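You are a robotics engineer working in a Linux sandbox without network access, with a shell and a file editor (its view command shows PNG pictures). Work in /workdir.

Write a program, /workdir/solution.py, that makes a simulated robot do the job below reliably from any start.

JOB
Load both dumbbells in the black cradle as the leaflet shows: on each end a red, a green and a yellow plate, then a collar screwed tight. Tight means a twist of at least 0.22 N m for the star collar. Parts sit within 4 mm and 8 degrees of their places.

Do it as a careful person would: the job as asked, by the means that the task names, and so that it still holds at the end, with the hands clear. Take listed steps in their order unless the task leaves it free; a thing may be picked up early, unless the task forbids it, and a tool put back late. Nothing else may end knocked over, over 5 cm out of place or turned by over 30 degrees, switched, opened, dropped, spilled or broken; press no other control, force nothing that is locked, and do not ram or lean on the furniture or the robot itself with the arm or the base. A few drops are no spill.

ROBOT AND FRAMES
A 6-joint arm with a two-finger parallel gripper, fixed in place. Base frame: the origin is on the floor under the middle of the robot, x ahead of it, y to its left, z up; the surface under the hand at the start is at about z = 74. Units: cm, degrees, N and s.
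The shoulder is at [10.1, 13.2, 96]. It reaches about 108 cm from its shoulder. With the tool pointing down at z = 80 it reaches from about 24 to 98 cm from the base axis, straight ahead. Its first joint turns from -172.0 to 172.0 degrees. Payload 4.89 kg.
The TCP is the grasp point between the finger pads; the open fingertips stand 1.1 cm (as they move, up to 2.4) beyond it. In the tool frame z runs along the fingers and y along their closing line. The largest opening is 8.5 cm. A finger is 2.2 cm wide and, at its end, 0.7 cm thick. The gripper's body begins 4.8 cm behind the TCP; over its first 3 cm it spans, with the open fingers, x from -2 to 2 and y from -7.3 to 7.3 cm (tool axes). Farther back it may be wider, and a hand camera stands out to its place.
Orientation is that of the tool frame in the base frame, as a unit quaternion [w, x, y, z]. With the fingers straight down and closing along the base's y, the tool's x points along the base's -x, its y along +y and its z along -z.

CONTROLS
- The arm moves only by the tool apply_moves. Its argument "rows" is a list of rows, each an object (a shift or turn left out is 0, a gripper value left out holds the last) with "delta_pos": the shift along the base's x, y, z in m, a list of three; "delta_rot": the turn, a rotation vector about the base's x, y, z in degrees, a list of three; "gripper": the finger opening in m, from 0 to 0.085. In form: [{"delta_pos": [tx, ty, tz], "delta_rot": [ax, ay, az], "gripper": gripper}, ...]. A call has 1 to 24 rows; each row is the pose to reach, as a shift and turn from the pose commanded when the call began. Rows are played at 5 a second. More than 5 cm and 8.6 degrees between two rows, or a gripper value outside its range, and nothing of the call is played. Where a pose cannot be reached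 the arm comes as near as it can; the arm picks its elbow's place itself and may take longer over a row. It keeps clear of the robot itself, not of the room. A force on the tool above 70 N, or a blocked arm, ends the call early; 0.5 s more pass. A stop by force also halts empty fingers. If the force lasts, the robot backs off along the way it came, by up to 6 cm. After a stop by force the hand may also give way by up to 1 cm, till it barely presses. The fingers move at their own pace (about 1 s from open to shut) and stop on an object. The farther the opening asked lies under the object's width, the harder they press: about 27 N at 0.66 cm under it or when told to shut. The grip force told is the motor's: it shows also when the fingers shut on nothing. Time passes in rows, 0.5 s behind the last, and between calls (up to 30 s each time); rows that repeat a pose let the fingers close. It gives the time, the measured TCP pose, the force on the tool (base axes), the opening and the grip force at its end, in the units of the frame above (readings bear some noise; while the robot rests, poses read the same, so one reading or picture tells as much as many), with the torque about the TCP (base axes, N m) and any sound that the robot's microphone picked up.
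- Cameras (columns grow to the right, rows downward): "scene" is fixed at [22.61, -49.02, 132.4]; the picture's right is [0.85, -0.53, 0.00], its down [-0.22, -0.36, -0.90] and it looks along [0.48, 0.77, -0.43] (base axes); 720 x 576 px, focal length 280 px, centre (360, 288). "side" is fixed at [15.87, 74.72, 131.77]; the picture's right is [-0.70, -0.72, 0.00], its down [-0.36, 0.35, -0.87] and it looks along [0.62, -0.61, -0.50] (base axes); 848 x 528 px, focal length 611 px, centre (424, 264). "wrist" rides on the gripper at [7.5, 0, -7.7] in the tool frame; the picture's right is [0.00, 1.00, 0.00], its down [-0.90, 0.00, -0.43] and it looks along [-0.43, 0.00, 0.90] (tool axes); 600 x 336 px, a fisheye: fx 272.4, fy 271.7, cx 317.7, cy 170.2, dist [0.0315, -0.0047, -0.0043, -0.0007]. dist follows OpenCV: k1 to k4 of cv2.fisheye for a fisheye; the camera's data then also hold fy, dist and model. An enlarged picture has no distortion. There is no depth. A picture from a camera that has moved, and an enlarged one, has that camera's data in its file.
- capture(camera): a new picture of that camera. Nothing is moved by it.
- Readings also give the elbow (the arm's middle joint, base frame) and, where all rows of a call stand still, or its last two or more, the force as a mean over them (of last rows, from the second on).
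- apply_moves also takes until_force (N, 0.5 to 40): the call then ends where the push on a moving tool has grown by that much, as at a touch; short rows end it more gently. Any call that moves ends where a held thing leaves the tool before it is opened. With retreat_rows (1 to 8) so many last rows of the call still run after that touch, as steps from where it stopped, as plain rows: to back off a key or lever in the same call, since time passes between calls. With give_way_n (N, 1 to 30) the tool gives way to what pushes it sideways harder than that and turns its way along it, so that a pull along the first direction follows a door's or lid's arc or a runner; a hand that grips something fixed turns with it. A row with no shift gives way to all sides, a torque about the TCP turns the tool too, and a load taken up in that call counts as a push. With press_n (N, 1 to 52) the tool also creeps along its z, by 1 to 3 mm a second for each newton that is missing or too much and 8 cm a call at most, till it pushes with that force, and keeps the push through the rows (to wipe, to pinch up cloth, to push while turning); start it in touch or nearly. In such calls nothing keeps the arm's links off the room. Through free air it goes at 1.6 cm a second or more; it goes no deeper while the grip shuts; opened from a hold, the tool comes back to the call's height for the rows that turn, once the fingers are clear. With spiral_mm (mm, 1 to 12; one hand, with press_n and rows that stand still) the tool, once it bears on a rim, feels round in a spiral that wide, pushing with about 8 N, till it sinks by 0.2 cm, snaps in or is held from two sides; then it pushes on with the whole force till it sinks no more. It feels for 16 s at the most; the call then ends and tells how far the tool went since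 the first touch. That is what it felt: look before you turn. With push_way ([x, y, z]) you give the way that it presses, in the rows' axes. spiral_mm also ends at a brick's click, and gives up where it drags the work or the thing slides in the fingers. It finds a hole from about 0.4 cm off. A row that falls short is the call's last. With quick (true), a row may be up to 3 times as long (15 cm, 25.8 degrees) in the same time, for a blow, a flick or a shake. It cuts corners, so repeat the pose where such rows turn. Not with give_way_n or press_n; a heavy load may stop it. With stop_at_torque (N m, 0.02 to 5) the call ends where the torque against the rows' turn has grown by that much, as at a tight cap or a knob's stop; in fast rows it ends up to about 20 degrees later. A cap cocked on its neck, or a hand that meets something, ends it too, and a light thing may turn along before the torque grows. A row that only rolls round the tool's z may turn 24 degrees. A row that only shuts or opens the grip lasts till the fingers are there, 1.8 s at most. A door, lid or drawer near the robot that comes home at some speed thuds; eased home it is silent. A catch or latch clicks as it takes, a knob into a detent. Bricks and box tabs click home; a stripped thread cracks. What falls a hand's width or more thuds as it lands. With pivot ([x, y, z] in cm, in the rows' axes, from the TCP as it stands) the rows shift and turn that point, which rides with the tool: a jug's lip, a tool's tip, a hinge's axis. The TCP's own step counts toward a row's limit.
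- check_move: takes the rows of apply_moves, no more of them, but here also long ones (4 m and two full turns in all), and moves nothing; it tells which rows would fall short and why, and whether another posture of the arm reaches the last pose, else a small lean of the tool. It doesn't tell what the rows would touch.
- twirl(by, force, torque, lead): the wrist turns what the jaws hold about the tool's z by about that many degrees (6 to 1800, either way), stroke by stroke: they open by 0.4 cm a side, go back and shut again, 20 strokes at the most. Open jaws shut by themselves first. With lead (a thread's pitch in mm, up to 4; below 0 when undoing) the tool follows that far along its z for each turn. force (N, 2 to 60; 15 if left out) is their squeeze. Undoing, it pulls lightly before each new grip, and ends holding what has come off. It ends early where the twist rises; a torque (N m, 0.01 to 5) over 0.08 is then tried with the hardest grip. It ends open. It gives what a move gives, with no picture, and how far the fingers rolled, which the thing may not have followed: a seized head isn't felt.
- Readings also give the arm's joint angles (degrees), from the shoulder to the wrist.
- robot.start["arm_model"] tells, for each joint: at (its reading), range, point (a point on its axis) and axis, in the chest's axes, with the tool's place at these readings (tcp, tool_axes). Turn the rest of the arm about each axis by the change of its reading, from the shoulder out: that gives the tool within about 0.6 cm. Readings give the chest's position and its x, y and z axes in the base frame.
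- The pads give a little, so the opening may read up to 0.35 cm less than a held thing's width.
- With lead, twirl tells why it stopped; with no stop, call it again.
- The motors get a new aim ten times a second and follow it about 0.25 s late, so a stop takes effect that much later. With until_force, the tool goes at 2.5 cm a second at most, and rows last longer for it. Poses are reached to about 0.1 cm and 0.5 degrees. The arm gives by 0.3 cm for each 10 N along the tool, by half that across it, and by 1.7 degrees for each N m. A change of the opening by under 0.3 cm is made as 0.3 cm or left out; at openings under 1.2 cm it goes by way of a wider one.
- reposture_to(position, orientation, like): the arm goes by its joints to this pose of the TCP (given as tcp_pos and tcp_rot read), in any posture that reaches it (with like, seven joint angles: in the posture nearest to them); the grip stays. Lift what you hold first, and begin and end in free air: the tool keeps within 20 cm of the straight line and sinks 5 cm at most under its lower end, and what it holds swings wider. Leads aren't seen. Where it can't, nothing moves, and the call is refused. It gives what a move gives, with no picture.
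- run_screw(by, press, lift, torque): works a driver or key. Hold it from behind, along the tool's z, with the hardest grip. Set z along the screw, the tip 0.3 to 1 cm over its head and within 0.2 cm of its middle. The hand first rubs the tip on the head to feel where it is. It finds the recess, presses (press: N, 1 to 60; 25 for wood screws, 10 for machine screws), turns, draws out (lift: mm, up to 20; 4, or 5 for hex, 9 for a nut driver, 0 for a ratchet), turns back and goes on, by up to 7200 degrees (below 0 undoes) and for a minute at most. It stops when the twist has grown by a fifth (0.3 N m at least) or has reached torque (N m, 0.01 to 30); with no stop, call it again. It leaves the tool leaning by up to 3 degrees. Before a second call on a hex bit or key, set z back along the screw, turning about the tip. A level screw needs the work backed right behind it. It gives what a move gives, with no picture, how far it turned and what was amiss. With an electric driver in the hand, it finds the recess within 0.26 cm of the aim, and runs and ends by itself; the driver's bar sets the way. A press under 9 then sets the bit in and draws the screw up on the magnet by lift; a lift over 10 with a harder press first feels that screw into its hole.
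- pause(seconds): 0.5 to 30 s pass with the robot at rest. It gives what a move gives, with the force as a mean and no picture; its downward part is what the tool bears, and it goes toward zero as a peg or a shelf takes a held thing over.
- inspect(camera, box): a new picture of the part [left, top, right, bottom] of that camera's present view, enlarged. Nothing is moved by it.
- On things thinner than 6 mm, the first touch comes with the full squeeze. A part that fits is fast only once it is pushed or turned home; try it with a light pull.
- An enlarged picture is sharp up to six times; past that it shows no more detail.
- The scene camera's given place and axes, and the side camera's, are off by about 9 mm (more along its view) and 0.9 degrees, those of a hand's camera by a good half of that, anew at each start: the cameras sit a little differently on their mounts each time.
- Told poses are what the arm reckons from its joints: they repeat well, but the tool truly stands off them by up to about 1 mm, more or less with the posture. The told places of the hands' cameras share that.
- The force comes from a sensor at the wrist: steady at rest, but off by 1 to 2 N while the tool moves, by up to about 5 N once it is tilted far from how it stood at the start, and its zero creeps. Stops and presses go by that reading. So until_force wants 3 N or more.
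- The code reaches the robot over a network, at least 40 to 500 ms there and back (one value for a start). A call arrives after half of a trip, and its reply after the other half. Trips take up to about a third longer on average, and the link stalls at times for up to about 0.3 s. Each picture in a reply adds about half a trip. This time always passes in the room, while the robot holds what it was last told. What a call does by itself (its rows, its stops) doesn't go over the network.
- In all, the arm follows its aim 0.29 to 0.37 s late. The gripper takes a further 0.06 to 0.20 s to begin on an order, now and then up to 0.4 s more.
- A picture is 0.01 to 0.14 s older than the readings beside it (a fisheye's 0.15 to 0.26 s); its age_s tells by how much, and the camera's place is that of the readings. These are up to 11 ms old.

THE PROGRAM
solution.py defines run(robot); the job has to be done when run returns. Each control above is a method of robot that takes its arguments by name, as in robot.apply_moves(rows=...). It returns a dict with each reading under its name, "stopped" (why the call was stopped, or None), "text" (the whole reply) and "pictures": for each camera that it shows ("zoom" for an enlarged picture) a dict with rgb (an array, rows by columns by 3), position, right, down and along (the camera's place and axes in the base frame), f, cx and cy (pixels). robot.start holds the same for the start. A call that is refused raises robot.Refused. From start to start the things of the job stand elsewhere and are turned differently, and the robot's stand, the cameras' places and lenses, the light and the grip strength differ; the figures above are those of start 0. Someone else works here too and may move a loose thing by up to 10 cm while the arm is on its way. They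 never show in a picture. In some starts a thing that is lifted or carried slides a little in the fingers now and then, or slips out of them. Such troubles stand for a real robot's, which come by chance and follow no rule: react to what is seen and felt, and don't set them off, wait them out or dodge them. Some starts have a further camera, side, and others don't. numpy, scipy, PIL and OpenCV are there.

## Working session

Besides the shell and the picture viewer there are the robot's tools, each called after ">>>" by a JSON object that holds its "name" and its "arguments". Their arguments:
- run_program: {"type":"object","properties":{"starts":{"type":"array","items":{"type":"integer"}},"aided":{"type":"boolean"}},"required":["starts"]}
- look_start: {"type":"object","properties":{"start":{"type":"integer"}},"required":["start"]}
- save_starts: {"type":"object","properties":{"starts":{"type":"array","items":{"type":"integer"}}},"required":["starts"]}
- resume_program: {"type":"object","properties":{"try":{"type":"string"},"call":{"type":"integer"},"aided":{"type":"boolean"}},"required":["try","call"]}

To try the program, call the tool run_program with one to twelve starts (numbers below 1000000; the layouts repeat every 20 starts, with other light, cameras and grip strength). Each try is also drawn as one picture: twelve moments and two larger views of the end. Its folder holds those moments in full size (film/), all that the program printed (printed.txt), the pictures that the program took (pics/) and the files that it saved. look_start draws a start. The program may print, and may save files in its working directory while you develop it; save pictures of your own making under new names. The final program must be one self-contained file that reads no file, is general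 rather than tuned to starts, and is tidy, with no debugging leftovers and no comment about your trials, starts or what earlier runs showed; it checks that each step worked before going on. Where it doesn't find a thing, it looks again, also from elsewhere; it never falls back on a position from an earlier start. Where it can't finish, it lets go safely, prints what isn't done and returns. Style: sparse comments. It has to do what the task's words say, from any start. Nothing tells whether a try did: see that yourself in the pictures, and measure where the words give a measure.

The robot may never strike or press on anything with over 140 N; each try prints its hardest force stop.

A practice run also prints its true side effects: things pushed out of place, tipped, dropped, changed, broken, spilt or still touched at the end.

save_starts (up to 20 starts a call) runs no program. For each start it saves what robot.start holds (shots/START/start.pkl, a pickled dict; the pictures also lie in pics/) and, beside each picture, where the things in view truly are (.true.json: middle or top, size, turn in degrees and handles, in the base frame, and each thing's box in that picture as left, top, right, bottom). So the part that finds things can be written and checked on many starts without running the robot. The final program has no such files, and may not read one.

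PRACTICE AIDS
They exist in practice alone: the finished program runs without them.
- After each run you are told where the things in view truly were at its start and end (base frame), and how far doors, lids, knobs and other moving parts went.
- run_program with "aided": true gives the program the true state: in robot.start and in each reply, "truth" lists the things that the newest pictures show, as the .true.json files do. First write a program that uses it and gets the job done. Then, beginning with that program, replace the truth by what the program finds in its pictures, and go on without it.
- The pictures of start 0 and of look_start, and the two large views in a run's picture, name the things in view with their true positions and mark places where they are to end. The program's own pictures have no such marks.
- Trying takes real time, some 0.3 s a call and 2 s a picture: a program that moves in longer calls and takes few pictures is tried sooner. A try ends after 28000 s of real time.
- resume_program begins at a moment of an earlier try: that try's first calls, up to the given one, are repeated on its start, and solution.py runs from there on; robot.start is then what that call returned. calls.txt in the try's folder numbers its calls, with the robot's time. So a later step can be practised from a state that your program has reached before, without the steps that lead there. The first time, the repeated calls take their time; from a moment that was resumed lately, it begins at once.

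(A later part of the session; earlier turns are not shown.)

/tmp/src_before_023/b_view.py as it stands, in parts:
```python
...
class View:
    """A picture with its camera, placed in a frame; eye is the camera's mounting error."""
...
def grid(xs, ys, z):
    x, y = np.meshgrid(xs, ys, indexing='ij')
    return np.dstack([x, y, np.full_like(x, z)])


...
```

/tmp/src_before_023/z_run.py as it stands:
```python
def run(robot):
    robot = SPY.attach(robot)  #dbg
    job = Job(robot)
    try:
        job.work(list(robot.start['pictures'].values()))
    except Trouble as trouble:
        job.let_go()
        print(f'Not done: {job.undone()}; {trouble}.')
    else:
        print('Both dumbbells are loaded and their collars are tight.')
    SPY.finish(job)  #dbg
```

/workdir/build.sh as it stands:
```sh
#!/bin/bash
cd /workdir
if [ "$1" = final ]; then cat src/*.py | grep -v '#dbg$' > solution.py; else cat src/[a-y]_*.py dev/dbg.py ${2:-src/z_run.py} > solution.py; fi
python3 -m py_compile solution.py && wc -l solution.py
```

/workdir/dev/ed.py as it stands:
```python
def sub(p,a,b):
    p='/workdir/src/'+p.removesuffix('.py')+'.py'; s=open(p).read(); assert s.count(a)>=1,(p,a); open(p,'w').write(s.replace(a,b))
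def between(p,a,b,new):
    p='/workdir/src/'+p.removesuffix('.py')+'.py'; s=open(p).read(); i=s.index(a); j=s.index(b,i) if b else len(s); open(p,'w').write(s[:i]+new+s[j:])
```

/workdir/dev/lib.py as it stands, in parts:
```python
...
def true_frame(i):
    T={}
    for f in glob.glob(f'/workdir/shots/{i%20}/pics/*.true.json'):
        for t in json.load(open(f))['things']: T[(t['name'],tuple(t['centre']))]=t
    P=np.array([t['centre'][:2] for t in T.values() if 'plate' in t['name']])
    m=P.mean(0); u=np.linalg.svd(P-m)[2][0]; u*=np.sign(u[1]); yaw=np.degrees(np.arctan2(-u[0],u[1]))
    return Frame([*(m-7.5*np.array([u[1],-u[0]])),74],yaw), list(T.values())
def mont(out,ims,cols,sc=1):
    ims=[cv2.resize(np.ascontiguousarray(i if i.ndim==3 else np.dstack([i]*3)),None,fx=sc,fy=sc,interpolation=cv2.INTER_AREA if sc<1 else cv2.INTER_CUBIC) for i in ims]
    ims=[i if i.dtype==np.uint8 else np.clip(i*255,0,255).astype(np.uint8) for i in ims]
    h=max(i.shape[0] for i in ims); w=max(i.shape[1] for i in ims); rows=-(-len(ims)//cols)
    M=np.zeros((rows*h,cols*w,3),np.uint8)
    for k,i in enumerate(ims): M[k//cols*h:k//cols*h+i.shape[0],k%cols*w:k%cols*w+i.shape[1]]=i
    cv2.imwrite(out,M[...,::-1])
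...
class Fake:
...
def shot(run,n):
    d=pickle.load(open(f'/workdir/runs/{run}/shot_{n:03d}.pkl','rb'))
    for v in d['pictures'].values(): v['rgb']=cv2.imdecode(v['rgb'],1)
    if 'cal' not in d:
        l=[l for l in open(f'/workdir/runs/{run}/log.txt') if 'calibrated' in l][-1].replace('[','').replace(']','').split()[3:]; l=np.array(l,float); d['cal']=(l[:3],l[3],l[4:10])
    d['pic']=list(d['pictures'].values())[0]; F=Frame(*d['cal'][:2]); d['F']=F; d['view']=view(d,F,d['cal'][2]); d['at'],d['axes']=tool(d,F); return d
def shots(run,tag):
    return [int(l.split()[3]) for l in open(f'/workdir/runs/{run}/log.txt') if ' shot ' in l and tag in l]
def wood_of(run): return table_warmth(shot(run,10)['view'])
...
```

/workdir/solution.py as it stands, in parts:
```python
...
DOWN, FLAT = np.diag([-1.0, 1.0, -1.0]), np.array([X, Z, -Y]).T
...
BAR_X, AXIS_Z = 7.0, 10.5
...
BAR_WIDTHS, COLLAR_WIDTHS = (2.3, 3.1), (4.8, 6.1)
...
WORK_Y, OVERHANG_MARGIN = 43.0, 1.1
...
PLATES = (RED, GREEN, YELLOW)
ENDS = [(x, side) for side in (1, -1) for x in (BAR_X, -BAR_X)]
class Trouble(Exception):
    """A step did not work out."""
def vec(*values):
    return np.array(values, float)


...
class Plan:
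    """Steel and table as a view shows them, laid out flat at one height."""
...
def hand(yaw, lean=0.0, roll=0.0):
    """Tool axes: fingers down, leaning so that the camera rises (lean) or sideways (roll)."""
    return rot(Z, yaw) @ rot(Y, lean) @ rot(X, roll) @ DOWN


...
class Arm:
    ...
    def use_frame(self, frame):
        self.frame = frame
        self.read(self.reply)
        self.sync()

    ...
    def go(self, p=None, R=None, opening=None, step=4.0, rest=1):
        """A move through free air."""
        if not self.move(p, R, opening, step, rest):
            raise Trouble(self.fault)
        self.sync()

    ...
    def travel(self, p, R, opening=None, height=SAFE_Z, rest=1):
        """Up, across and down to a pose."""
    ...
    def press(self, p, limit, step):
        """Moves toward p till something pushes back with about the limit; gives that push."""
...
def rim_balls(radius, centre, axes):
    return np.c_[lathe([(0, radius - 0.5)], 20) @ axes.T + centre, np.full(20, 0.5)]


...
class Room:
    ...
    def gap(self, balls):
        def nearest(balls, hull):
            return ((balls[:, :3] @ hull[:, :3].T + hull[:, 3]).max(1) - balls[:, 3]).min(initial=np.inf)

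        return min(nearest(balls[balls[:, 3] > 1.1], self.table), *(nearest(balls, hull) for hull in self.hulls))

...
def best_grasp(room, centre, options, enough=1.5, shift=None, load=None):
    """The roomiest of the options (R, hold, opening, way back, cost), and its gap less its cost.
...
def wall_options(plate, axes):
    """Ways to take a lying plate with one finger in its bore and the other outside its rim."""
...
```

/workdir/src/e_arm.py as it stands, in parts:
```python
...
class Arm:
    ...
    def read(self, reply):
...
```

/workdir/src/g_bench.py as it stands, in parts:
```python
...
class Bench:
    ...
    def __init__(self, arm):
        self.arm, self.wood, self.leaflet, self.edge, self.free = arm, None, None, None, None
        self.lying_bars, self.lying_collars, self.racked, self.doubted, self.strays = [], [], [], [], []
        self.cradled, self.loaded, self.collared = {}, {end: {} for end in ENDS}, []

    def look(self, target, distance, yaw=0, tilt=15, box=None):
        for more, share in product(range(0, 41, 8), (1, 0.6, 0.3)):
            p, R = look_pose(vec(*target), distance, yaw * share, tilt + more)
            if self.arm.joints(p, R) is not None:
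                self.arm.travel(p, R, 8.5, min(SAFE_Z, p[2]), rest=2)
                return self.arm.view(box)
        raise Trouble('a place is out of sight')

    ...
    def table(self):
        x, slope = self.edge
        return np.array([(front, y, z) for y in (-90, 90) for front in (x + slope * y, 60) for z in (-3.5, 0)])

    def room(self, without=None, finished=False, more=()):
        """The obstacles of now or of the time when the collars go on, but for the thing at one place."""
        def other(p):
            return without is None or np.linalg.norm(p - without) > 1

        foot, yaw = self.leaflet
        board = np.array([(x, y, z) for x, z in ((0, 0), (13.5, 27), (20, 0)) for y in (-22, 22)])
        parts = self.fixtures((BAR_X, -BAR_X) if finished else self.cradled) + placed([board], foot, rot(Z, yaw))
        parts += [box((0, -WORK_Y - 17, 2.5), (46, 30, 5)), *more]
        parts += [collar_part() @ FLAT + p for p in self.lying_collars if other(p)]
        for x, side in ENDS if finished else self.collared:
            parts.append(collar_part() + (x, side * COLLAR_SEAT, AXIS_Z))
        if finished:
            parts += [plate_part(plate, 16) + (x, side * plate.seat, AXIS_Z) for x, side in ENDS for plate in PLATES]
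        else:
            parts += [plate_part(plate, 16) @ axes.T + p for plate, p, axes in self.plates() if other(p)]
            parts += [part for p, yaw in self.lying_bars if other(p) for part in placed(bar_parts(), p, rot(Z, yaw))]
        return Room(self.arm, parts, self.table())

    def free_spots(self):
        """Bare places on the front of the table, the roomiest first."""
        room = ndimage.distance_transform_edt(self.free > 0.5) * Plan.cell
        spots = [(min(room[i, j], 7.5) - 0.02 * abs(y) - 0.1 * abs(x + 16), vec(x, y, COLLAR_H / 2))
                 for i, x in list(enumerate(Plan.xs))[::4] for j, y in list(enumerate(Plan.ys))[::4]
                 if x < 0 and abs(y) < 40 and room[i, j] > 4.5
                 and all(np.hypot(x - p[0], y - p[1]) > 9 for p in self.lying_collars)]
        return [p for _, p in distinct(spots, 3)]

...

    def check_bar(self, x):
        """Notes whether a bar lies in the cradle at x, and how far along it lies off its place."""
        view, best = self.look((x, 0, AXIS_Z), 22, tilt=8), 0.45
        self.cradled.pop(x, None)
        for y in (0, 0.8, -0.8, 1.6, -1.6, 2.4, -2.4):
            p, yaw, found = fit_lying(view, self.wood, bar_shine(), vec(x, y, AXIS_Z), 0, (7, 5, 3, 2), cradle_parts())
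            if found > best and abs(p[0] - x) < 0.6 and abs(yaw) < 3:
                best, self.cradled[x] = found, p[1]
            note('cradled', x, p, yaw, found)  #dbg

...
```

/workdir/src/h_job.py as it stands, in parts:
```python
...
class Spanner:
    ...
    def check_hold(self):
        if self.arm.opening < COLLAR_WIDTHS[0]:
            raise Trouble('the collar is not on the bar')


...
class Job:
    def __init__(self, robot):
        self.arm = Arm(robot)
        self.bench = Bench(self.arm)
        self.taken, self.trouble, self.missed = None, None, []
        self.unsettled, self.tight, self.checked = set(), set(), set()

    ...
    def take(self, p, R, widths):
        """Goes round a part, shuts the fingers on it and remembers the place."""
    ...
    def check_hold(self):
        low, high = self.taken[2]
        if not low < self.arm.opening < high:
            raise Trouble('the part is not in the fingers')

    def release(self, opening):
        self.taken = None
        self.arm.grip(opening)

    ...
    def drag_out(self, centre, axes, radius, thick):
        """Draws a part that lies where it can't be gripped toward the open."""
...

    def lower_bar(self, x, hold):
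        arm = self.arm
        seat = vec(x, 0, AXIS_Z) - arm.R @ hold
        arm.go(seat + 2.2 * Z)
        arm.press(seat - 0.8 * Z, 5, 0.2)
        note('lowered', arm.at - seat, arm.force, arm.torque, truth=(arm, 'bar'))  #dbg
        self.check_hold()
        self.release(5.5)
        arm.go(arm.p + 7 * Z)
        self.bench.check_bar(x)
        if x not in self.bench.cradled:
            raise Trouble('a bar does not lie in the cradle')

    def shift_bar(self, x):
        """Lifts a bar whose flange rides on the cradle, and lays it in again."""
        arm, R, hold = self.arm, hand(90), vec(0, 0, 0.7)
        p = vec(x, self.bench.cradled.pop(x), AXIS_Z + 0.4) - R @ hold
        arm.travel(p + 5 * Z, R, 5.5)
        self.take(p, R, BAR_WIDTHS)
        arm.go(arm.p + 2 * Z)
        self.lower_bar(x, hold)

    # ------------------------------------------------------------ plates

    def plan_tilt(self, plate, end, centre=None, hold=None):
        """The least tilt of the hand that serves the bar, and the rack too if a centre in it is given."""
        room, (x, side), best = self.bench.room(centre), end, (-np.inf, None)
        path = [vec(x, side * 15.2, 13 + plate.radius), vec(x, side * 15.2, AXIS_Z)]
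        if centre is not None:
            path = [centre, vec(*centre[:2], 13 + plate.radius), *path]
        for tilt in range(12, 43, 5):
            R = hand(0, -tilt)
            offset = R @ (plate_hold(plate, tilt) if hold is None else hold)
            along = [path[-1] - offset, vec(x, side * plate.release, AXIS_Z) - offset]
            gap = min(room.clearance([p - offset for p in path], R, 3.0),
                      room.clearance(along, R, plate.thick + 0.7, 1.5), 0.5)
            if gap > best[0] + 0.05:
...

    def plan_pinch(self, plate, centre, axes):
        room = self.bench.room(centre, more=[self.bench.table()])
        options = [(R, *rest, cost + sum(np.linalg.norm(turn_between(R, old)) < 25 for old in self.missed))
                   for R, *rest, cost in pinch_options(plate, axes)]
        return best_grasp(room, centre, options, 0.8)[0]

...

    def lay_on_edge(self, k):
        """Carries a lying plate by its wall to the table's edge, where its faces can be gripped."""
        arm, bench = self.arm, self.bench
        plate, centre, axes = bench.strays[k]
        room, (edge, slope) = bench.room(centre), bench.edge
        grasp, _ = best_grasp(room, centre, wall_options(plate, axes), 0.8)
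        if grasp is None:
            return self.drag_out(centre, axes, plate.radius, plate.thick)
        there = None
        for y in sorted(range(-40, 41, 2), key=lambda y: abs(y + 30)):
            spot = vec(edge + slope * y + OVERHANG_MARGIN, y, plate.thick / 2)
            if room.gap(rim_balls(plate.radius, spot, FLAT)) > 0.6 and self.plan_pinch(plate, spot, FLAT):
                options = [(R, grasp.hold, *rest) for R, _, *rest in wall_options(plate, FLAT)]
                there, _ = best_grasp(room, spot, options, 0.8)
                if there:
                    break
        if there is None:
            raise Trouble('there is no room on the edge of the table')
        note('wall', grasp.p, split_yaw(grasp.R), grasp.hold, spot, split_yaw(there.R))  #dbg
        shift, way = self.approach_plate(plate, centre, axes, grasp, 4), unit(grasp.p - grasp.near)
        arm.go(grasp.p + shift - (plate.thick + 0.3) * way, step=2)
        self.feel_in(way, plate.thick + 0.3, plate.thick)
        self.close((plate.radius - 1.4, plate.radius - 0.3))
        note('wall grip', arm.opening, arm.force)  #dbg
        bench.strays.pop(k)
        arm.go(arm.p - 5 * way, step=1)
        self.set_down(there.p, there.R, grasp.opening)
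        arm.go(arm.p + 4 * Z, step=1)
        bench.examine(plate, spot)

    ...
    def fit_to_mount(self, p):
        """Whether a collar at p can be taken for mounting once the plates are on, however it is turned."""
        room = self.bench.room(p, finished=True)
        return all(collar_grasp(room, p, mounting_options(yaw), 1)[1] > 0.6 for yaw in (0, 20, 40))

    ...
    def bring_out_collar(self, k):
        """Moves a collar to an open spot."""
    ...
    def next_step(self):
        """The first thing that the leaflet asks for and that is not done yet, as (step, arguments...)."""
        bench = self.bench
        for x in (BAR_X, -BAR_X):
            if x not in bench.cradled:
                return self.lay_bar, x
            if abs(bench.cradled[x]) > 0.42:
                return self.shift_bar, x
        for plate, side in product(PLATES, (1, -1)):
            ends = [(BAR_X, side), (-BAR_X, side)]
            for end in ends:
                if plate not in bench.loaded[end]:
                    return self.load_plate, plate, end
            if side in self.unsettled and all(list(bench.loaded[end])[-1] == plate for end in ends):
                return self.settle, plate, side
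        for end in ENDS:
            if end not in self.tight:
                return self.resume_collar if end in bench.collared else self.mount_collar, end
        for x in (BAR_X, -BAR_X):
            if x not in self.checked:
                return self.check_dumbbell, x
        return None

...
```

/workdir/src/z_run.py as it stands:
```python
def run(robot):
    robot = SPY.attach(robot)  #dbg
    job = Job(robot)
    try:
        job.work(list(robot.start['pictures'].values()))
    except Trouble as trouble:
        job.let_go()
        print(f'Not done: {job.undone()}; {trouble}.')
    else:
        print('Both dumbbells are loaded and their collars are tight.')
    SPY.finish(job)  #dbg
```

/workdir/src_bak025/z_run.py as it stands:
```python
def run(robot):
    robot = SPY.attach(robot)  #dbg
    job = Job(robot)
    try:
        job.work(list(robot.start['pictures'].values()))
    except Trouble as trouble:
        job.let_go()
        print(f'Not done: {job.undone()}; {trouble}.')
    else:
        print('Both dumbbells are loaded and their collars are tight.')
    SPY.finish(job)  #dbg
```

```bash
cd /workdir && cat > dev/t47.py <<'E'
exec(open('/workdir/dev/lib.py').read())
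ims=[]
for i in (0,2,9,10,13,17):
    F,T=true_frame(i); s=Fake(i).start
    v=View(s['pictures']['scene'],F)
    ims.append(v.read(v.rgb,grid(np.arange(50,-40,-0.4),np.arange(100,-100,-0.4),0)))
    for y in (-45,45):
        ims[-1][:,int((100-y)/0.4)]=(255,0,255)
mont('/workdir/pics/m.png',ims,2)
E
python3 dev/t47.py
```

```text
(no output)
```

View /workdir/pics/m.png

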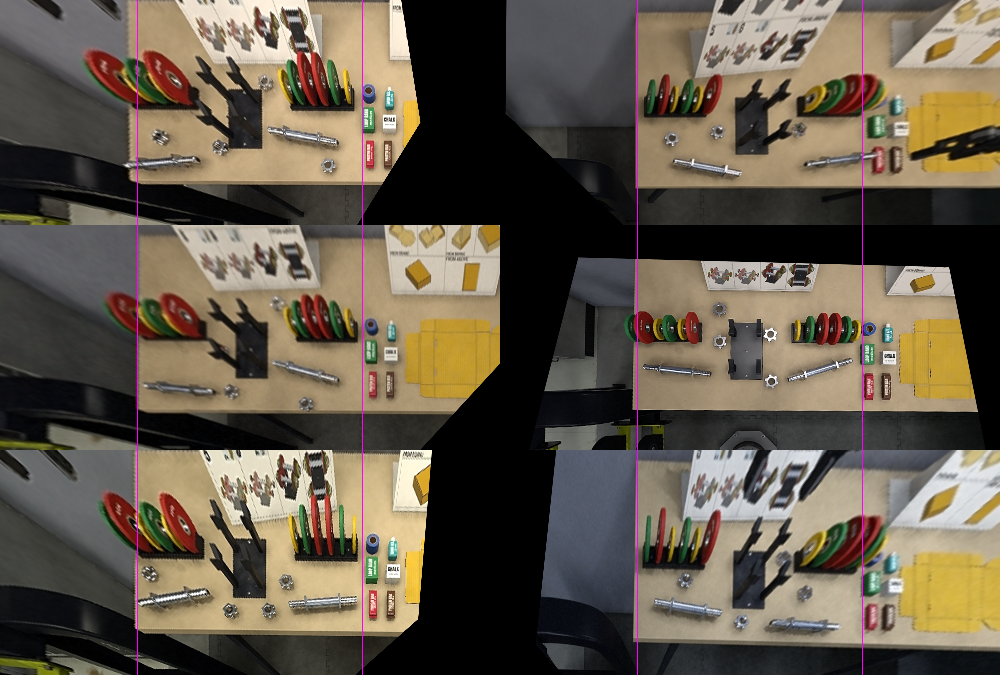

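```bash
cd /workdir && cp -r src src_bak028 && cat dev/ed.py && python3 - <<'E'
exec(open('/workdir/dev/ed.py').read())
H='src/h_job.py'; G='src/g_bench.py'
between(H,'    def lower_bar(self, x, hold):','    # ------------------------------------------------------------ plates','''    def lower_bar(self, x, hold):
        """Lowers a held bar into the cradle; if a flange comes down on a post, it feels for the deepest place."""
        arm, heights = self.arm, {}
        seat = vec(x, 0, AXIS_Z) - arm.R @ hold

        def lower(along):
            arm.go(vec(*arm.p[:2], seat[2] + 3))
            arm.go(seat + (0, along, 3), rest=2)
            arm.press(seat + (0, along, -0.8), 5, 0.2)
            note('lowered', along, arm.at - seat, arm.force, arm.torque, truth=(arm, 'bar'))  #dbg
            self.check_hold()
            return arm.at[2] - seat[2]

        for along in (0, 0.5, -0.5, 1, -1, 1.5, -1.5):
            heights[along] = lower(along)
            if heights[along] < 0.55:
                break
        else:
            lower(min(heights, key=heights.get))
        self.release(5.5)
        arm.go(arm.p + 7 * Z)
        self.bench.check_bar(x, 0.3)
        if x not in self.bench.cradled:
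            raise Trouble('a bar does not lie in the cradle')
        self.seated.add(x)

    def shift_bar(self, x):
        """Lifts a bar that may ride on the cradle with a flange, and lays it in again."""
        arm, R, hold = self.arm, hand(90), vec(0, 0, 0.7)
        p = vec(x, self.bench.cradled.pop(x), AXIS_Z + 0.3) - R @ hold
        self.seated.discard(x)
        arm.travel(p + 5 * Z, R, 5.5)
        self.take(p, R, BAR_WIDTHS)
        self.lower_bar(x, hold)

''')
sub(H,"self.unsettled, self.tight, self.checked = set(), set(), set()","self.seated, self.unsettled, self.tight, self.checked = set(), set(), set(), set()")
sub(H,"if abs(bench.cradled[x]) > 0.42:","if x not in self.seated or abs(bench.cradled[x]) > 1:")
sub(G,'''    def check_bar(self, x):
        """Notes whether a bar lies in the cradle at x, and how far along it lies off its place."""
        view, best = self.look((x, 0, AXIS_Z), 22, tilt=8), 0.45''','''    def check_bar(self, x, least=0.42):
        """Notes whether a bar lies in the cradle at x, and about how far along it lies off its place."""
        view, best = self.look((x, 0, AXIS_Z), 22, tilt=8), least''')
sub(G,'''            if found > best and abs(p[0] - x) < 0.6 and abs(yaw) < 3:
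                best, self.cradled[x] = found, p[1]''','''            if found > best and abs(p[0] - x) < 0.6 and abs(yaw) < 3:
                best, self.cradled[x] = found + 0.03, p[1]''')
sub(H,'''    def plan_pinch(self, plate, centre, axes):
        room = self.bench.room(centre, more=[self.bench.table()])''','''    def plan_pinch(self, plate, centre, axes, collars=True):
        room = self.bench.room(centre, collars=collars, more=[self.bench.table()])''')
between(H,'    def lay_on_edge(self, k):',"        note('wall', grasp.p",'''    def edge_spot(self, plate, centre, hold, collars=True):
        """Where a plate can overhang the table's edge and be gripped, and the pose that lays it there."""
        room, (edge, slope) = self.bench.room(centre, collars=collars), self.bench.edge
        options = [(R, hold, *rest) for R, _, *rest in wall_options(plate, FLAT)]
        for y in sorted(range(-40, 41, 2), key=lambda y: abs(y + 30)):
            spot = vec(edge + slope * y + OVERHANG_MARGIN, y, plate.thick / 2)
            if room.gap(rim_balls(plate.radius, spot, FLAT)) > 0.6 and self.plan_pinch(plate, spot, FLAT, collars):
                there, _ = best_grasp(room, spot, options, 0.8)
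                if there:
                    return spot, there
        return None, None

    def clear_edge(self, plate, centre, hold):
        """Moves a collar away from the stretch of the table's edge that a plate needs."""
        bench, (spot, _) = self.bench, self.edge_spot(plate, centre, hold, collars=False)
        if spot is None or not bench.lying_collars:
            raise Trouble('there is no room on the edge of the table')
        bench.kept_free = [spot]
        self.bring_out_collar(int(np.argmin([np.linalg.norm(p - spot) for p in bench.lying_collars])))

    def lay_on_edge(self, k):
        """Carries a lying plate by its wall to the table's edge, where its faces can be gripped."""
        arm, bench = self.arm, self.bench
        plate, centre, axes = bench.strays[k]
        grasp, _ = best_grasp(bench.room(centre), centre, wall_options(plate, axes), 0.8)
        if grasp is None:
            return self.drag_out(centre, axes, plate.radius, plate.thick)
        spot, there = self.edge_spot(plate, centre, grasp.hold)
        if there is None:
            return self.clear_edge(plate, centre, grasp.hold)
''')
sub(G,"def room(self, without=None, finished=False, more=()):","def room(self, without=None, finished=False, collars=True, more=()):")
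sub(G,"for p in self.lying_collars if other(p)]","for p in self.lying_collars if collars and other(p)]")
sub(G,'''                 and all(np.hypot(x - p[0], y - p[1]) > 9 for p in self.lying_collars)]''','''                 and all(np.hypot(x - p[0], y - p[1]) > 9 for p in self.lying_collars)
                 and all(np.hypot(x - p[0], y - p[1]) > 15 for p in self.kept_free)]''')
sub(G,"self.cradled, self.loaded, self.collared = {}, {end: {} for end in ENDS}, []","self.cradled, self.loaded, self.collared, self.kept_free = {}, {end: {} for end in ENDS}, [], []")
E
./build.sh && python3 -c "import ast;ast.parse(open('solution.py').read())" && cat > dev/t48.py <<'E'
exec(open('/workdir/dev/lib.py').read())
def note(*a,**k): pass
job=Job(Fake(10)); F,T=true_frame(10); job.arm.use_frame(F); b=job.bench
b.leaflet=(vec(24.75,-5.75,0),0); b.edge=(-24.05,0); b.cradled={7.0:0,-7.0:0}
b.lying_collars=[vec(-18.96,-7.08,.9),vec(-16.06,28.06,.9),vec(-16.05,-31.11,.9),vec(-16.14,37.83,.9)]
for plate in PLATES:
    c=vec(5.74,-32.64,3.87); b.strays=[(plate,c,FLAT)]
    g,_=best_grasp(b.room(c),c,wall_options(plate,FLAT),0.8)
    t=time.time(); print(plate.colour, job.edge_spot(plate,c,g.hold,False)[0],time.time()-t)
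run='028_start70'; wood=wood_of(run)
views=[shot(run,n)['view'] for n in shots(run,'survey')[-8:]]
b.free=np.max([Plan(v,wood,0).table for v in views],0); b.kept_free=[vec(-22.9,36,0.6)]
b.lying_collars.pop(3)
for s in b.free_spots()[:12]: print(s,job.fit_to_mount(s))
E
timeout 560 python3 dev/t48.py
```

```text
def sub(p,a,b):
    p='/workdir/src/'+p.removesuffix('.py')+'.py'; s=open(p).read(); assert s.count(a)>=1,(p,a); open(p,'w').write(s.replace(a,b))
def between(p,a,b,new):
    p='/workdir/src/'+p.removesuffix('.py')+'.py'; s=open(p).read(); i=s.index(a); j=s.index(b,i) if b else len(s); open(p,'w').write(s[:i]+new+s[j:])
1999 solution.pyTraceback (most recent call last):
  File "<stdin>", line 3, in <module>
  File "<string>", line 4, in between
FileNotFoundError: [Errno 2] No such file or directory: '/workdir/src/src/h_job.py'
Traceback (most recent call last):
  File "/workdir/dev/t48.py", line 9, in <module>
    t=time.time(); print(plate.colour, job.edge_spot(plate,c,g.hold,False)[0],time.time()-t)
                                       ^^^^^^^^^^^^^
AttributeError: 'Job' object has no attribute 'edge_spot'
```

```bash
cd /workdir && python3 - <<'E'
exec(open('/workdir/dev/ed.py').read())
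H='h_job'; G='g_bench'
between(H,'    def lower_bar(self, x, hold):','    # ------------------------------------------------------------ plates','''    def lower_bar(self, x, hold):
        """Lowers a held bar into the cradle; if a flange comes down on a post, it feels for the deepest place."""
        arm, heights = self.arm, {}
        seat = vec(x, 0, AXIS_Z) - arm.R @ hold

        def lower(along):
            arm.go(vec(*arm.p[:2], seat[2] + 3), rest=0)
            arm.go(seat + (0, along, 3), rest=2)
            arm.press(seat + (0, along, -0.8), 5, 0.2)
            note('lowered', along, arm.at - seat, arm.force, arm.torque, truth=(arm, 'bar'))  #dbg
            self.check_hold()
            return arm.at[2] - seat[2]

        for along in (0, 0.5, -0.5, 1, -1, 1.5, -1.5):
            heights[along] = lower(along)
            if heights[along] < 0.55:
                break
        else:
            lower(min(heights, key=heights.get))
        self.release(5.5)
        arm.go(arm.p + 7 * Z)
        self.bench.check_bar(x, 0.3)
        if x not in self.bench.cradled:
            raise Trouble('a bar does not lie in the cradle')
        self.seated.add(x)

    def shift_bar(self, x):
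        """Lifts a bar that may ride on the cradle with a flange, and lays it in again."""
        arm, R, hold = self.arm, hand(90), vec(0, 0, 0.7)
        p = vec(x, self.bench.cradled.pop(x), AXIS_Z + 0.3) - R @ hold
        self.seated.discard(x)
        arm.travel(p + 5 * Z, R, 5.5)
        self.take(p, R, BAR_WIDTHS)
        self.lower_bar(x, hold)

''')
sub(H,"self.unsettled, self.tight, self.checked = set(), set(), set()","self.seated, self.unsettled, self.tight, self.checked = set(), set(), set(), set()")
sub(H,"if abs(bench.cradled[x]) > 0.42:","if x not in self.seated or abs(bench.cradled[x]) > 1:")
sub(G,'''    def check_bar(self, x):
        """Notes whether a bar lies in the cradle at x, and how far along it lies off its place."""
        view, best = self.look((x, 0, AXIS_Z), 22, tilt=8), 0.45''','''    def check_bar(self, x, least=0.42):
        """Notes whether a bar lies in the cradle at x, and about how far along it lies off its place."""
        view, best = self.look((x, 0, AXIS_Z), 22, tilt=8), least''')
sub(G,'''            if found > best and abs(p[0] - x) < 0.6 and abs(yaw) < 3:
                best, self.cradled[x] = found, p[1]''','''            if found > best and abs(p[0] - x) < 0.6 and abs(yaw) < 3:
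                best, self.cradled[x] = found + 0.03, p[1]''')
sub(H,'''    def plan_pinch(self, plate, centre, axes):
        room = self.bench.room(centre, more=[self.bench.table()])''','''    def plan_pinch(self, plate, centre, axes, collars=True):
        room = self.bench.room(centre, collars=collars, more=[self.bench.table()])''')
between(H,'    def lay_on_edge(self, k):',"        note('wall', grasp.p",'''    def edge_spot(self, plate, centre, hold, collars=True):
        """Where a plate can overhang the table's edge and be gripped, and the pose that lays it there."""
        room, (edge, slope) = self.bench.room(centre, collars=collars), self.bench.edge
        options = [(R, hold, *rest) for R, _, *rest in wall_options(plate, FLAT)]
        for y in sorted(range(-40, 41, 2), key=lambda y: abs(y + 30)):
            spot = vec(edge + slope * y + OVERHANG_MARGIN, y, plate.thick / 2)
            if room.gap(rim_balls(plate.radius, spot, FLAT)) > 0.6 and self.plan_pinch(plate, spot, FLAT, collars):
                there, _ = best_grasp(room, spot, options, 0.8)
                if there:
                    return spot, there
        return None, None

    def clear_edge(self, plate, centre, hold):
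        """Moves a collar away from the stretch of the table's edge that a plate needs."""
        bench, (spot, _) = self.bench, self.edge_spot(plate, centre, hold, collars=False)
        if spot is None or not bench.lying_collars:
            raise Trouble('there is no room on the edge of the table')
        bench.kept_free = [spot]
        self.bring_out_collar(int(np.argmin([np.linalg.norm(p - spot) for p in bench.lying_collars])))

    def lay_on_edge(self, k):
        """Carries a lying plate by its wall to the table's edge, where its faces can be gripped."""
        arm, bench = self.arm, self.bench
        plate, centre, axes = bench.strays[k]
        grasp, _ = best_grasp(bench.room(centre), centre, wall_options(plate, axes), 0.8)
        if grasp is None:
            return self.drag_out(centre, axes, plate.radius, plate.thick)
        spot, there = self.edge_spot(plate, centre, grasp.hold)
        if there is None:
            return self.clear_edge(plate, centre, grasp.hold)
''')
sub(G,"def room(self, without=None, finished=False, more=()):","def room(self, without=None, finished=False, collars=True, more=()):")
sub(G,"for p in self.lying_collars if other(p)]","for p in self.lying_collars if collars and other(p)]")
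sub(G,'''                 and all(np.hypot(x - p[0], y - p[1]) > 9 for p in self.lying_collars)]''','''                 and all(np.hypot(x - p[0], y - p[1]) > 9 for p in self.lying_collars)
                 and all(np.hypot(x - p[0], y - p[1]) > 15 for p in self.kept_free)]''')
sub(G,"self.cradled, self.loaded, self.collared = {}, {end: {} for end in ENDS}, []","self.cradled, self.loaded, self.collared, self.kept_free = {}, {end: {} for end in ENDS}, [], []")
E
./build.sh && python3 -c "import ast;ast.parse(open('solution.py').read())" && timeout 560 python3 dev/t48.py
```

```text
2025 solution.py
red [-22.95  32.     0.7 ] 132.32095861434937
green [-22.95  32.     0.65] 120.44553828239441
yellow [-22.95  34.     0.55] 114.14420294761658
[-16.   12.    0.9] True
[-16.  -16.    0.9] False
[-16.   16.    0.9] True
[-16.  -20.    0.9] True
[-15.   19.    0.9] False
[-13.   14.    0.9] False
[-13.  -15.    0.9] False
[-13.  -19.    0.9] True
[-12.   17.    0.9] True
[-12.  -22.    0.9] True
[-10.  -14.    0.9] True
[-11.   20.    0.9] True
```

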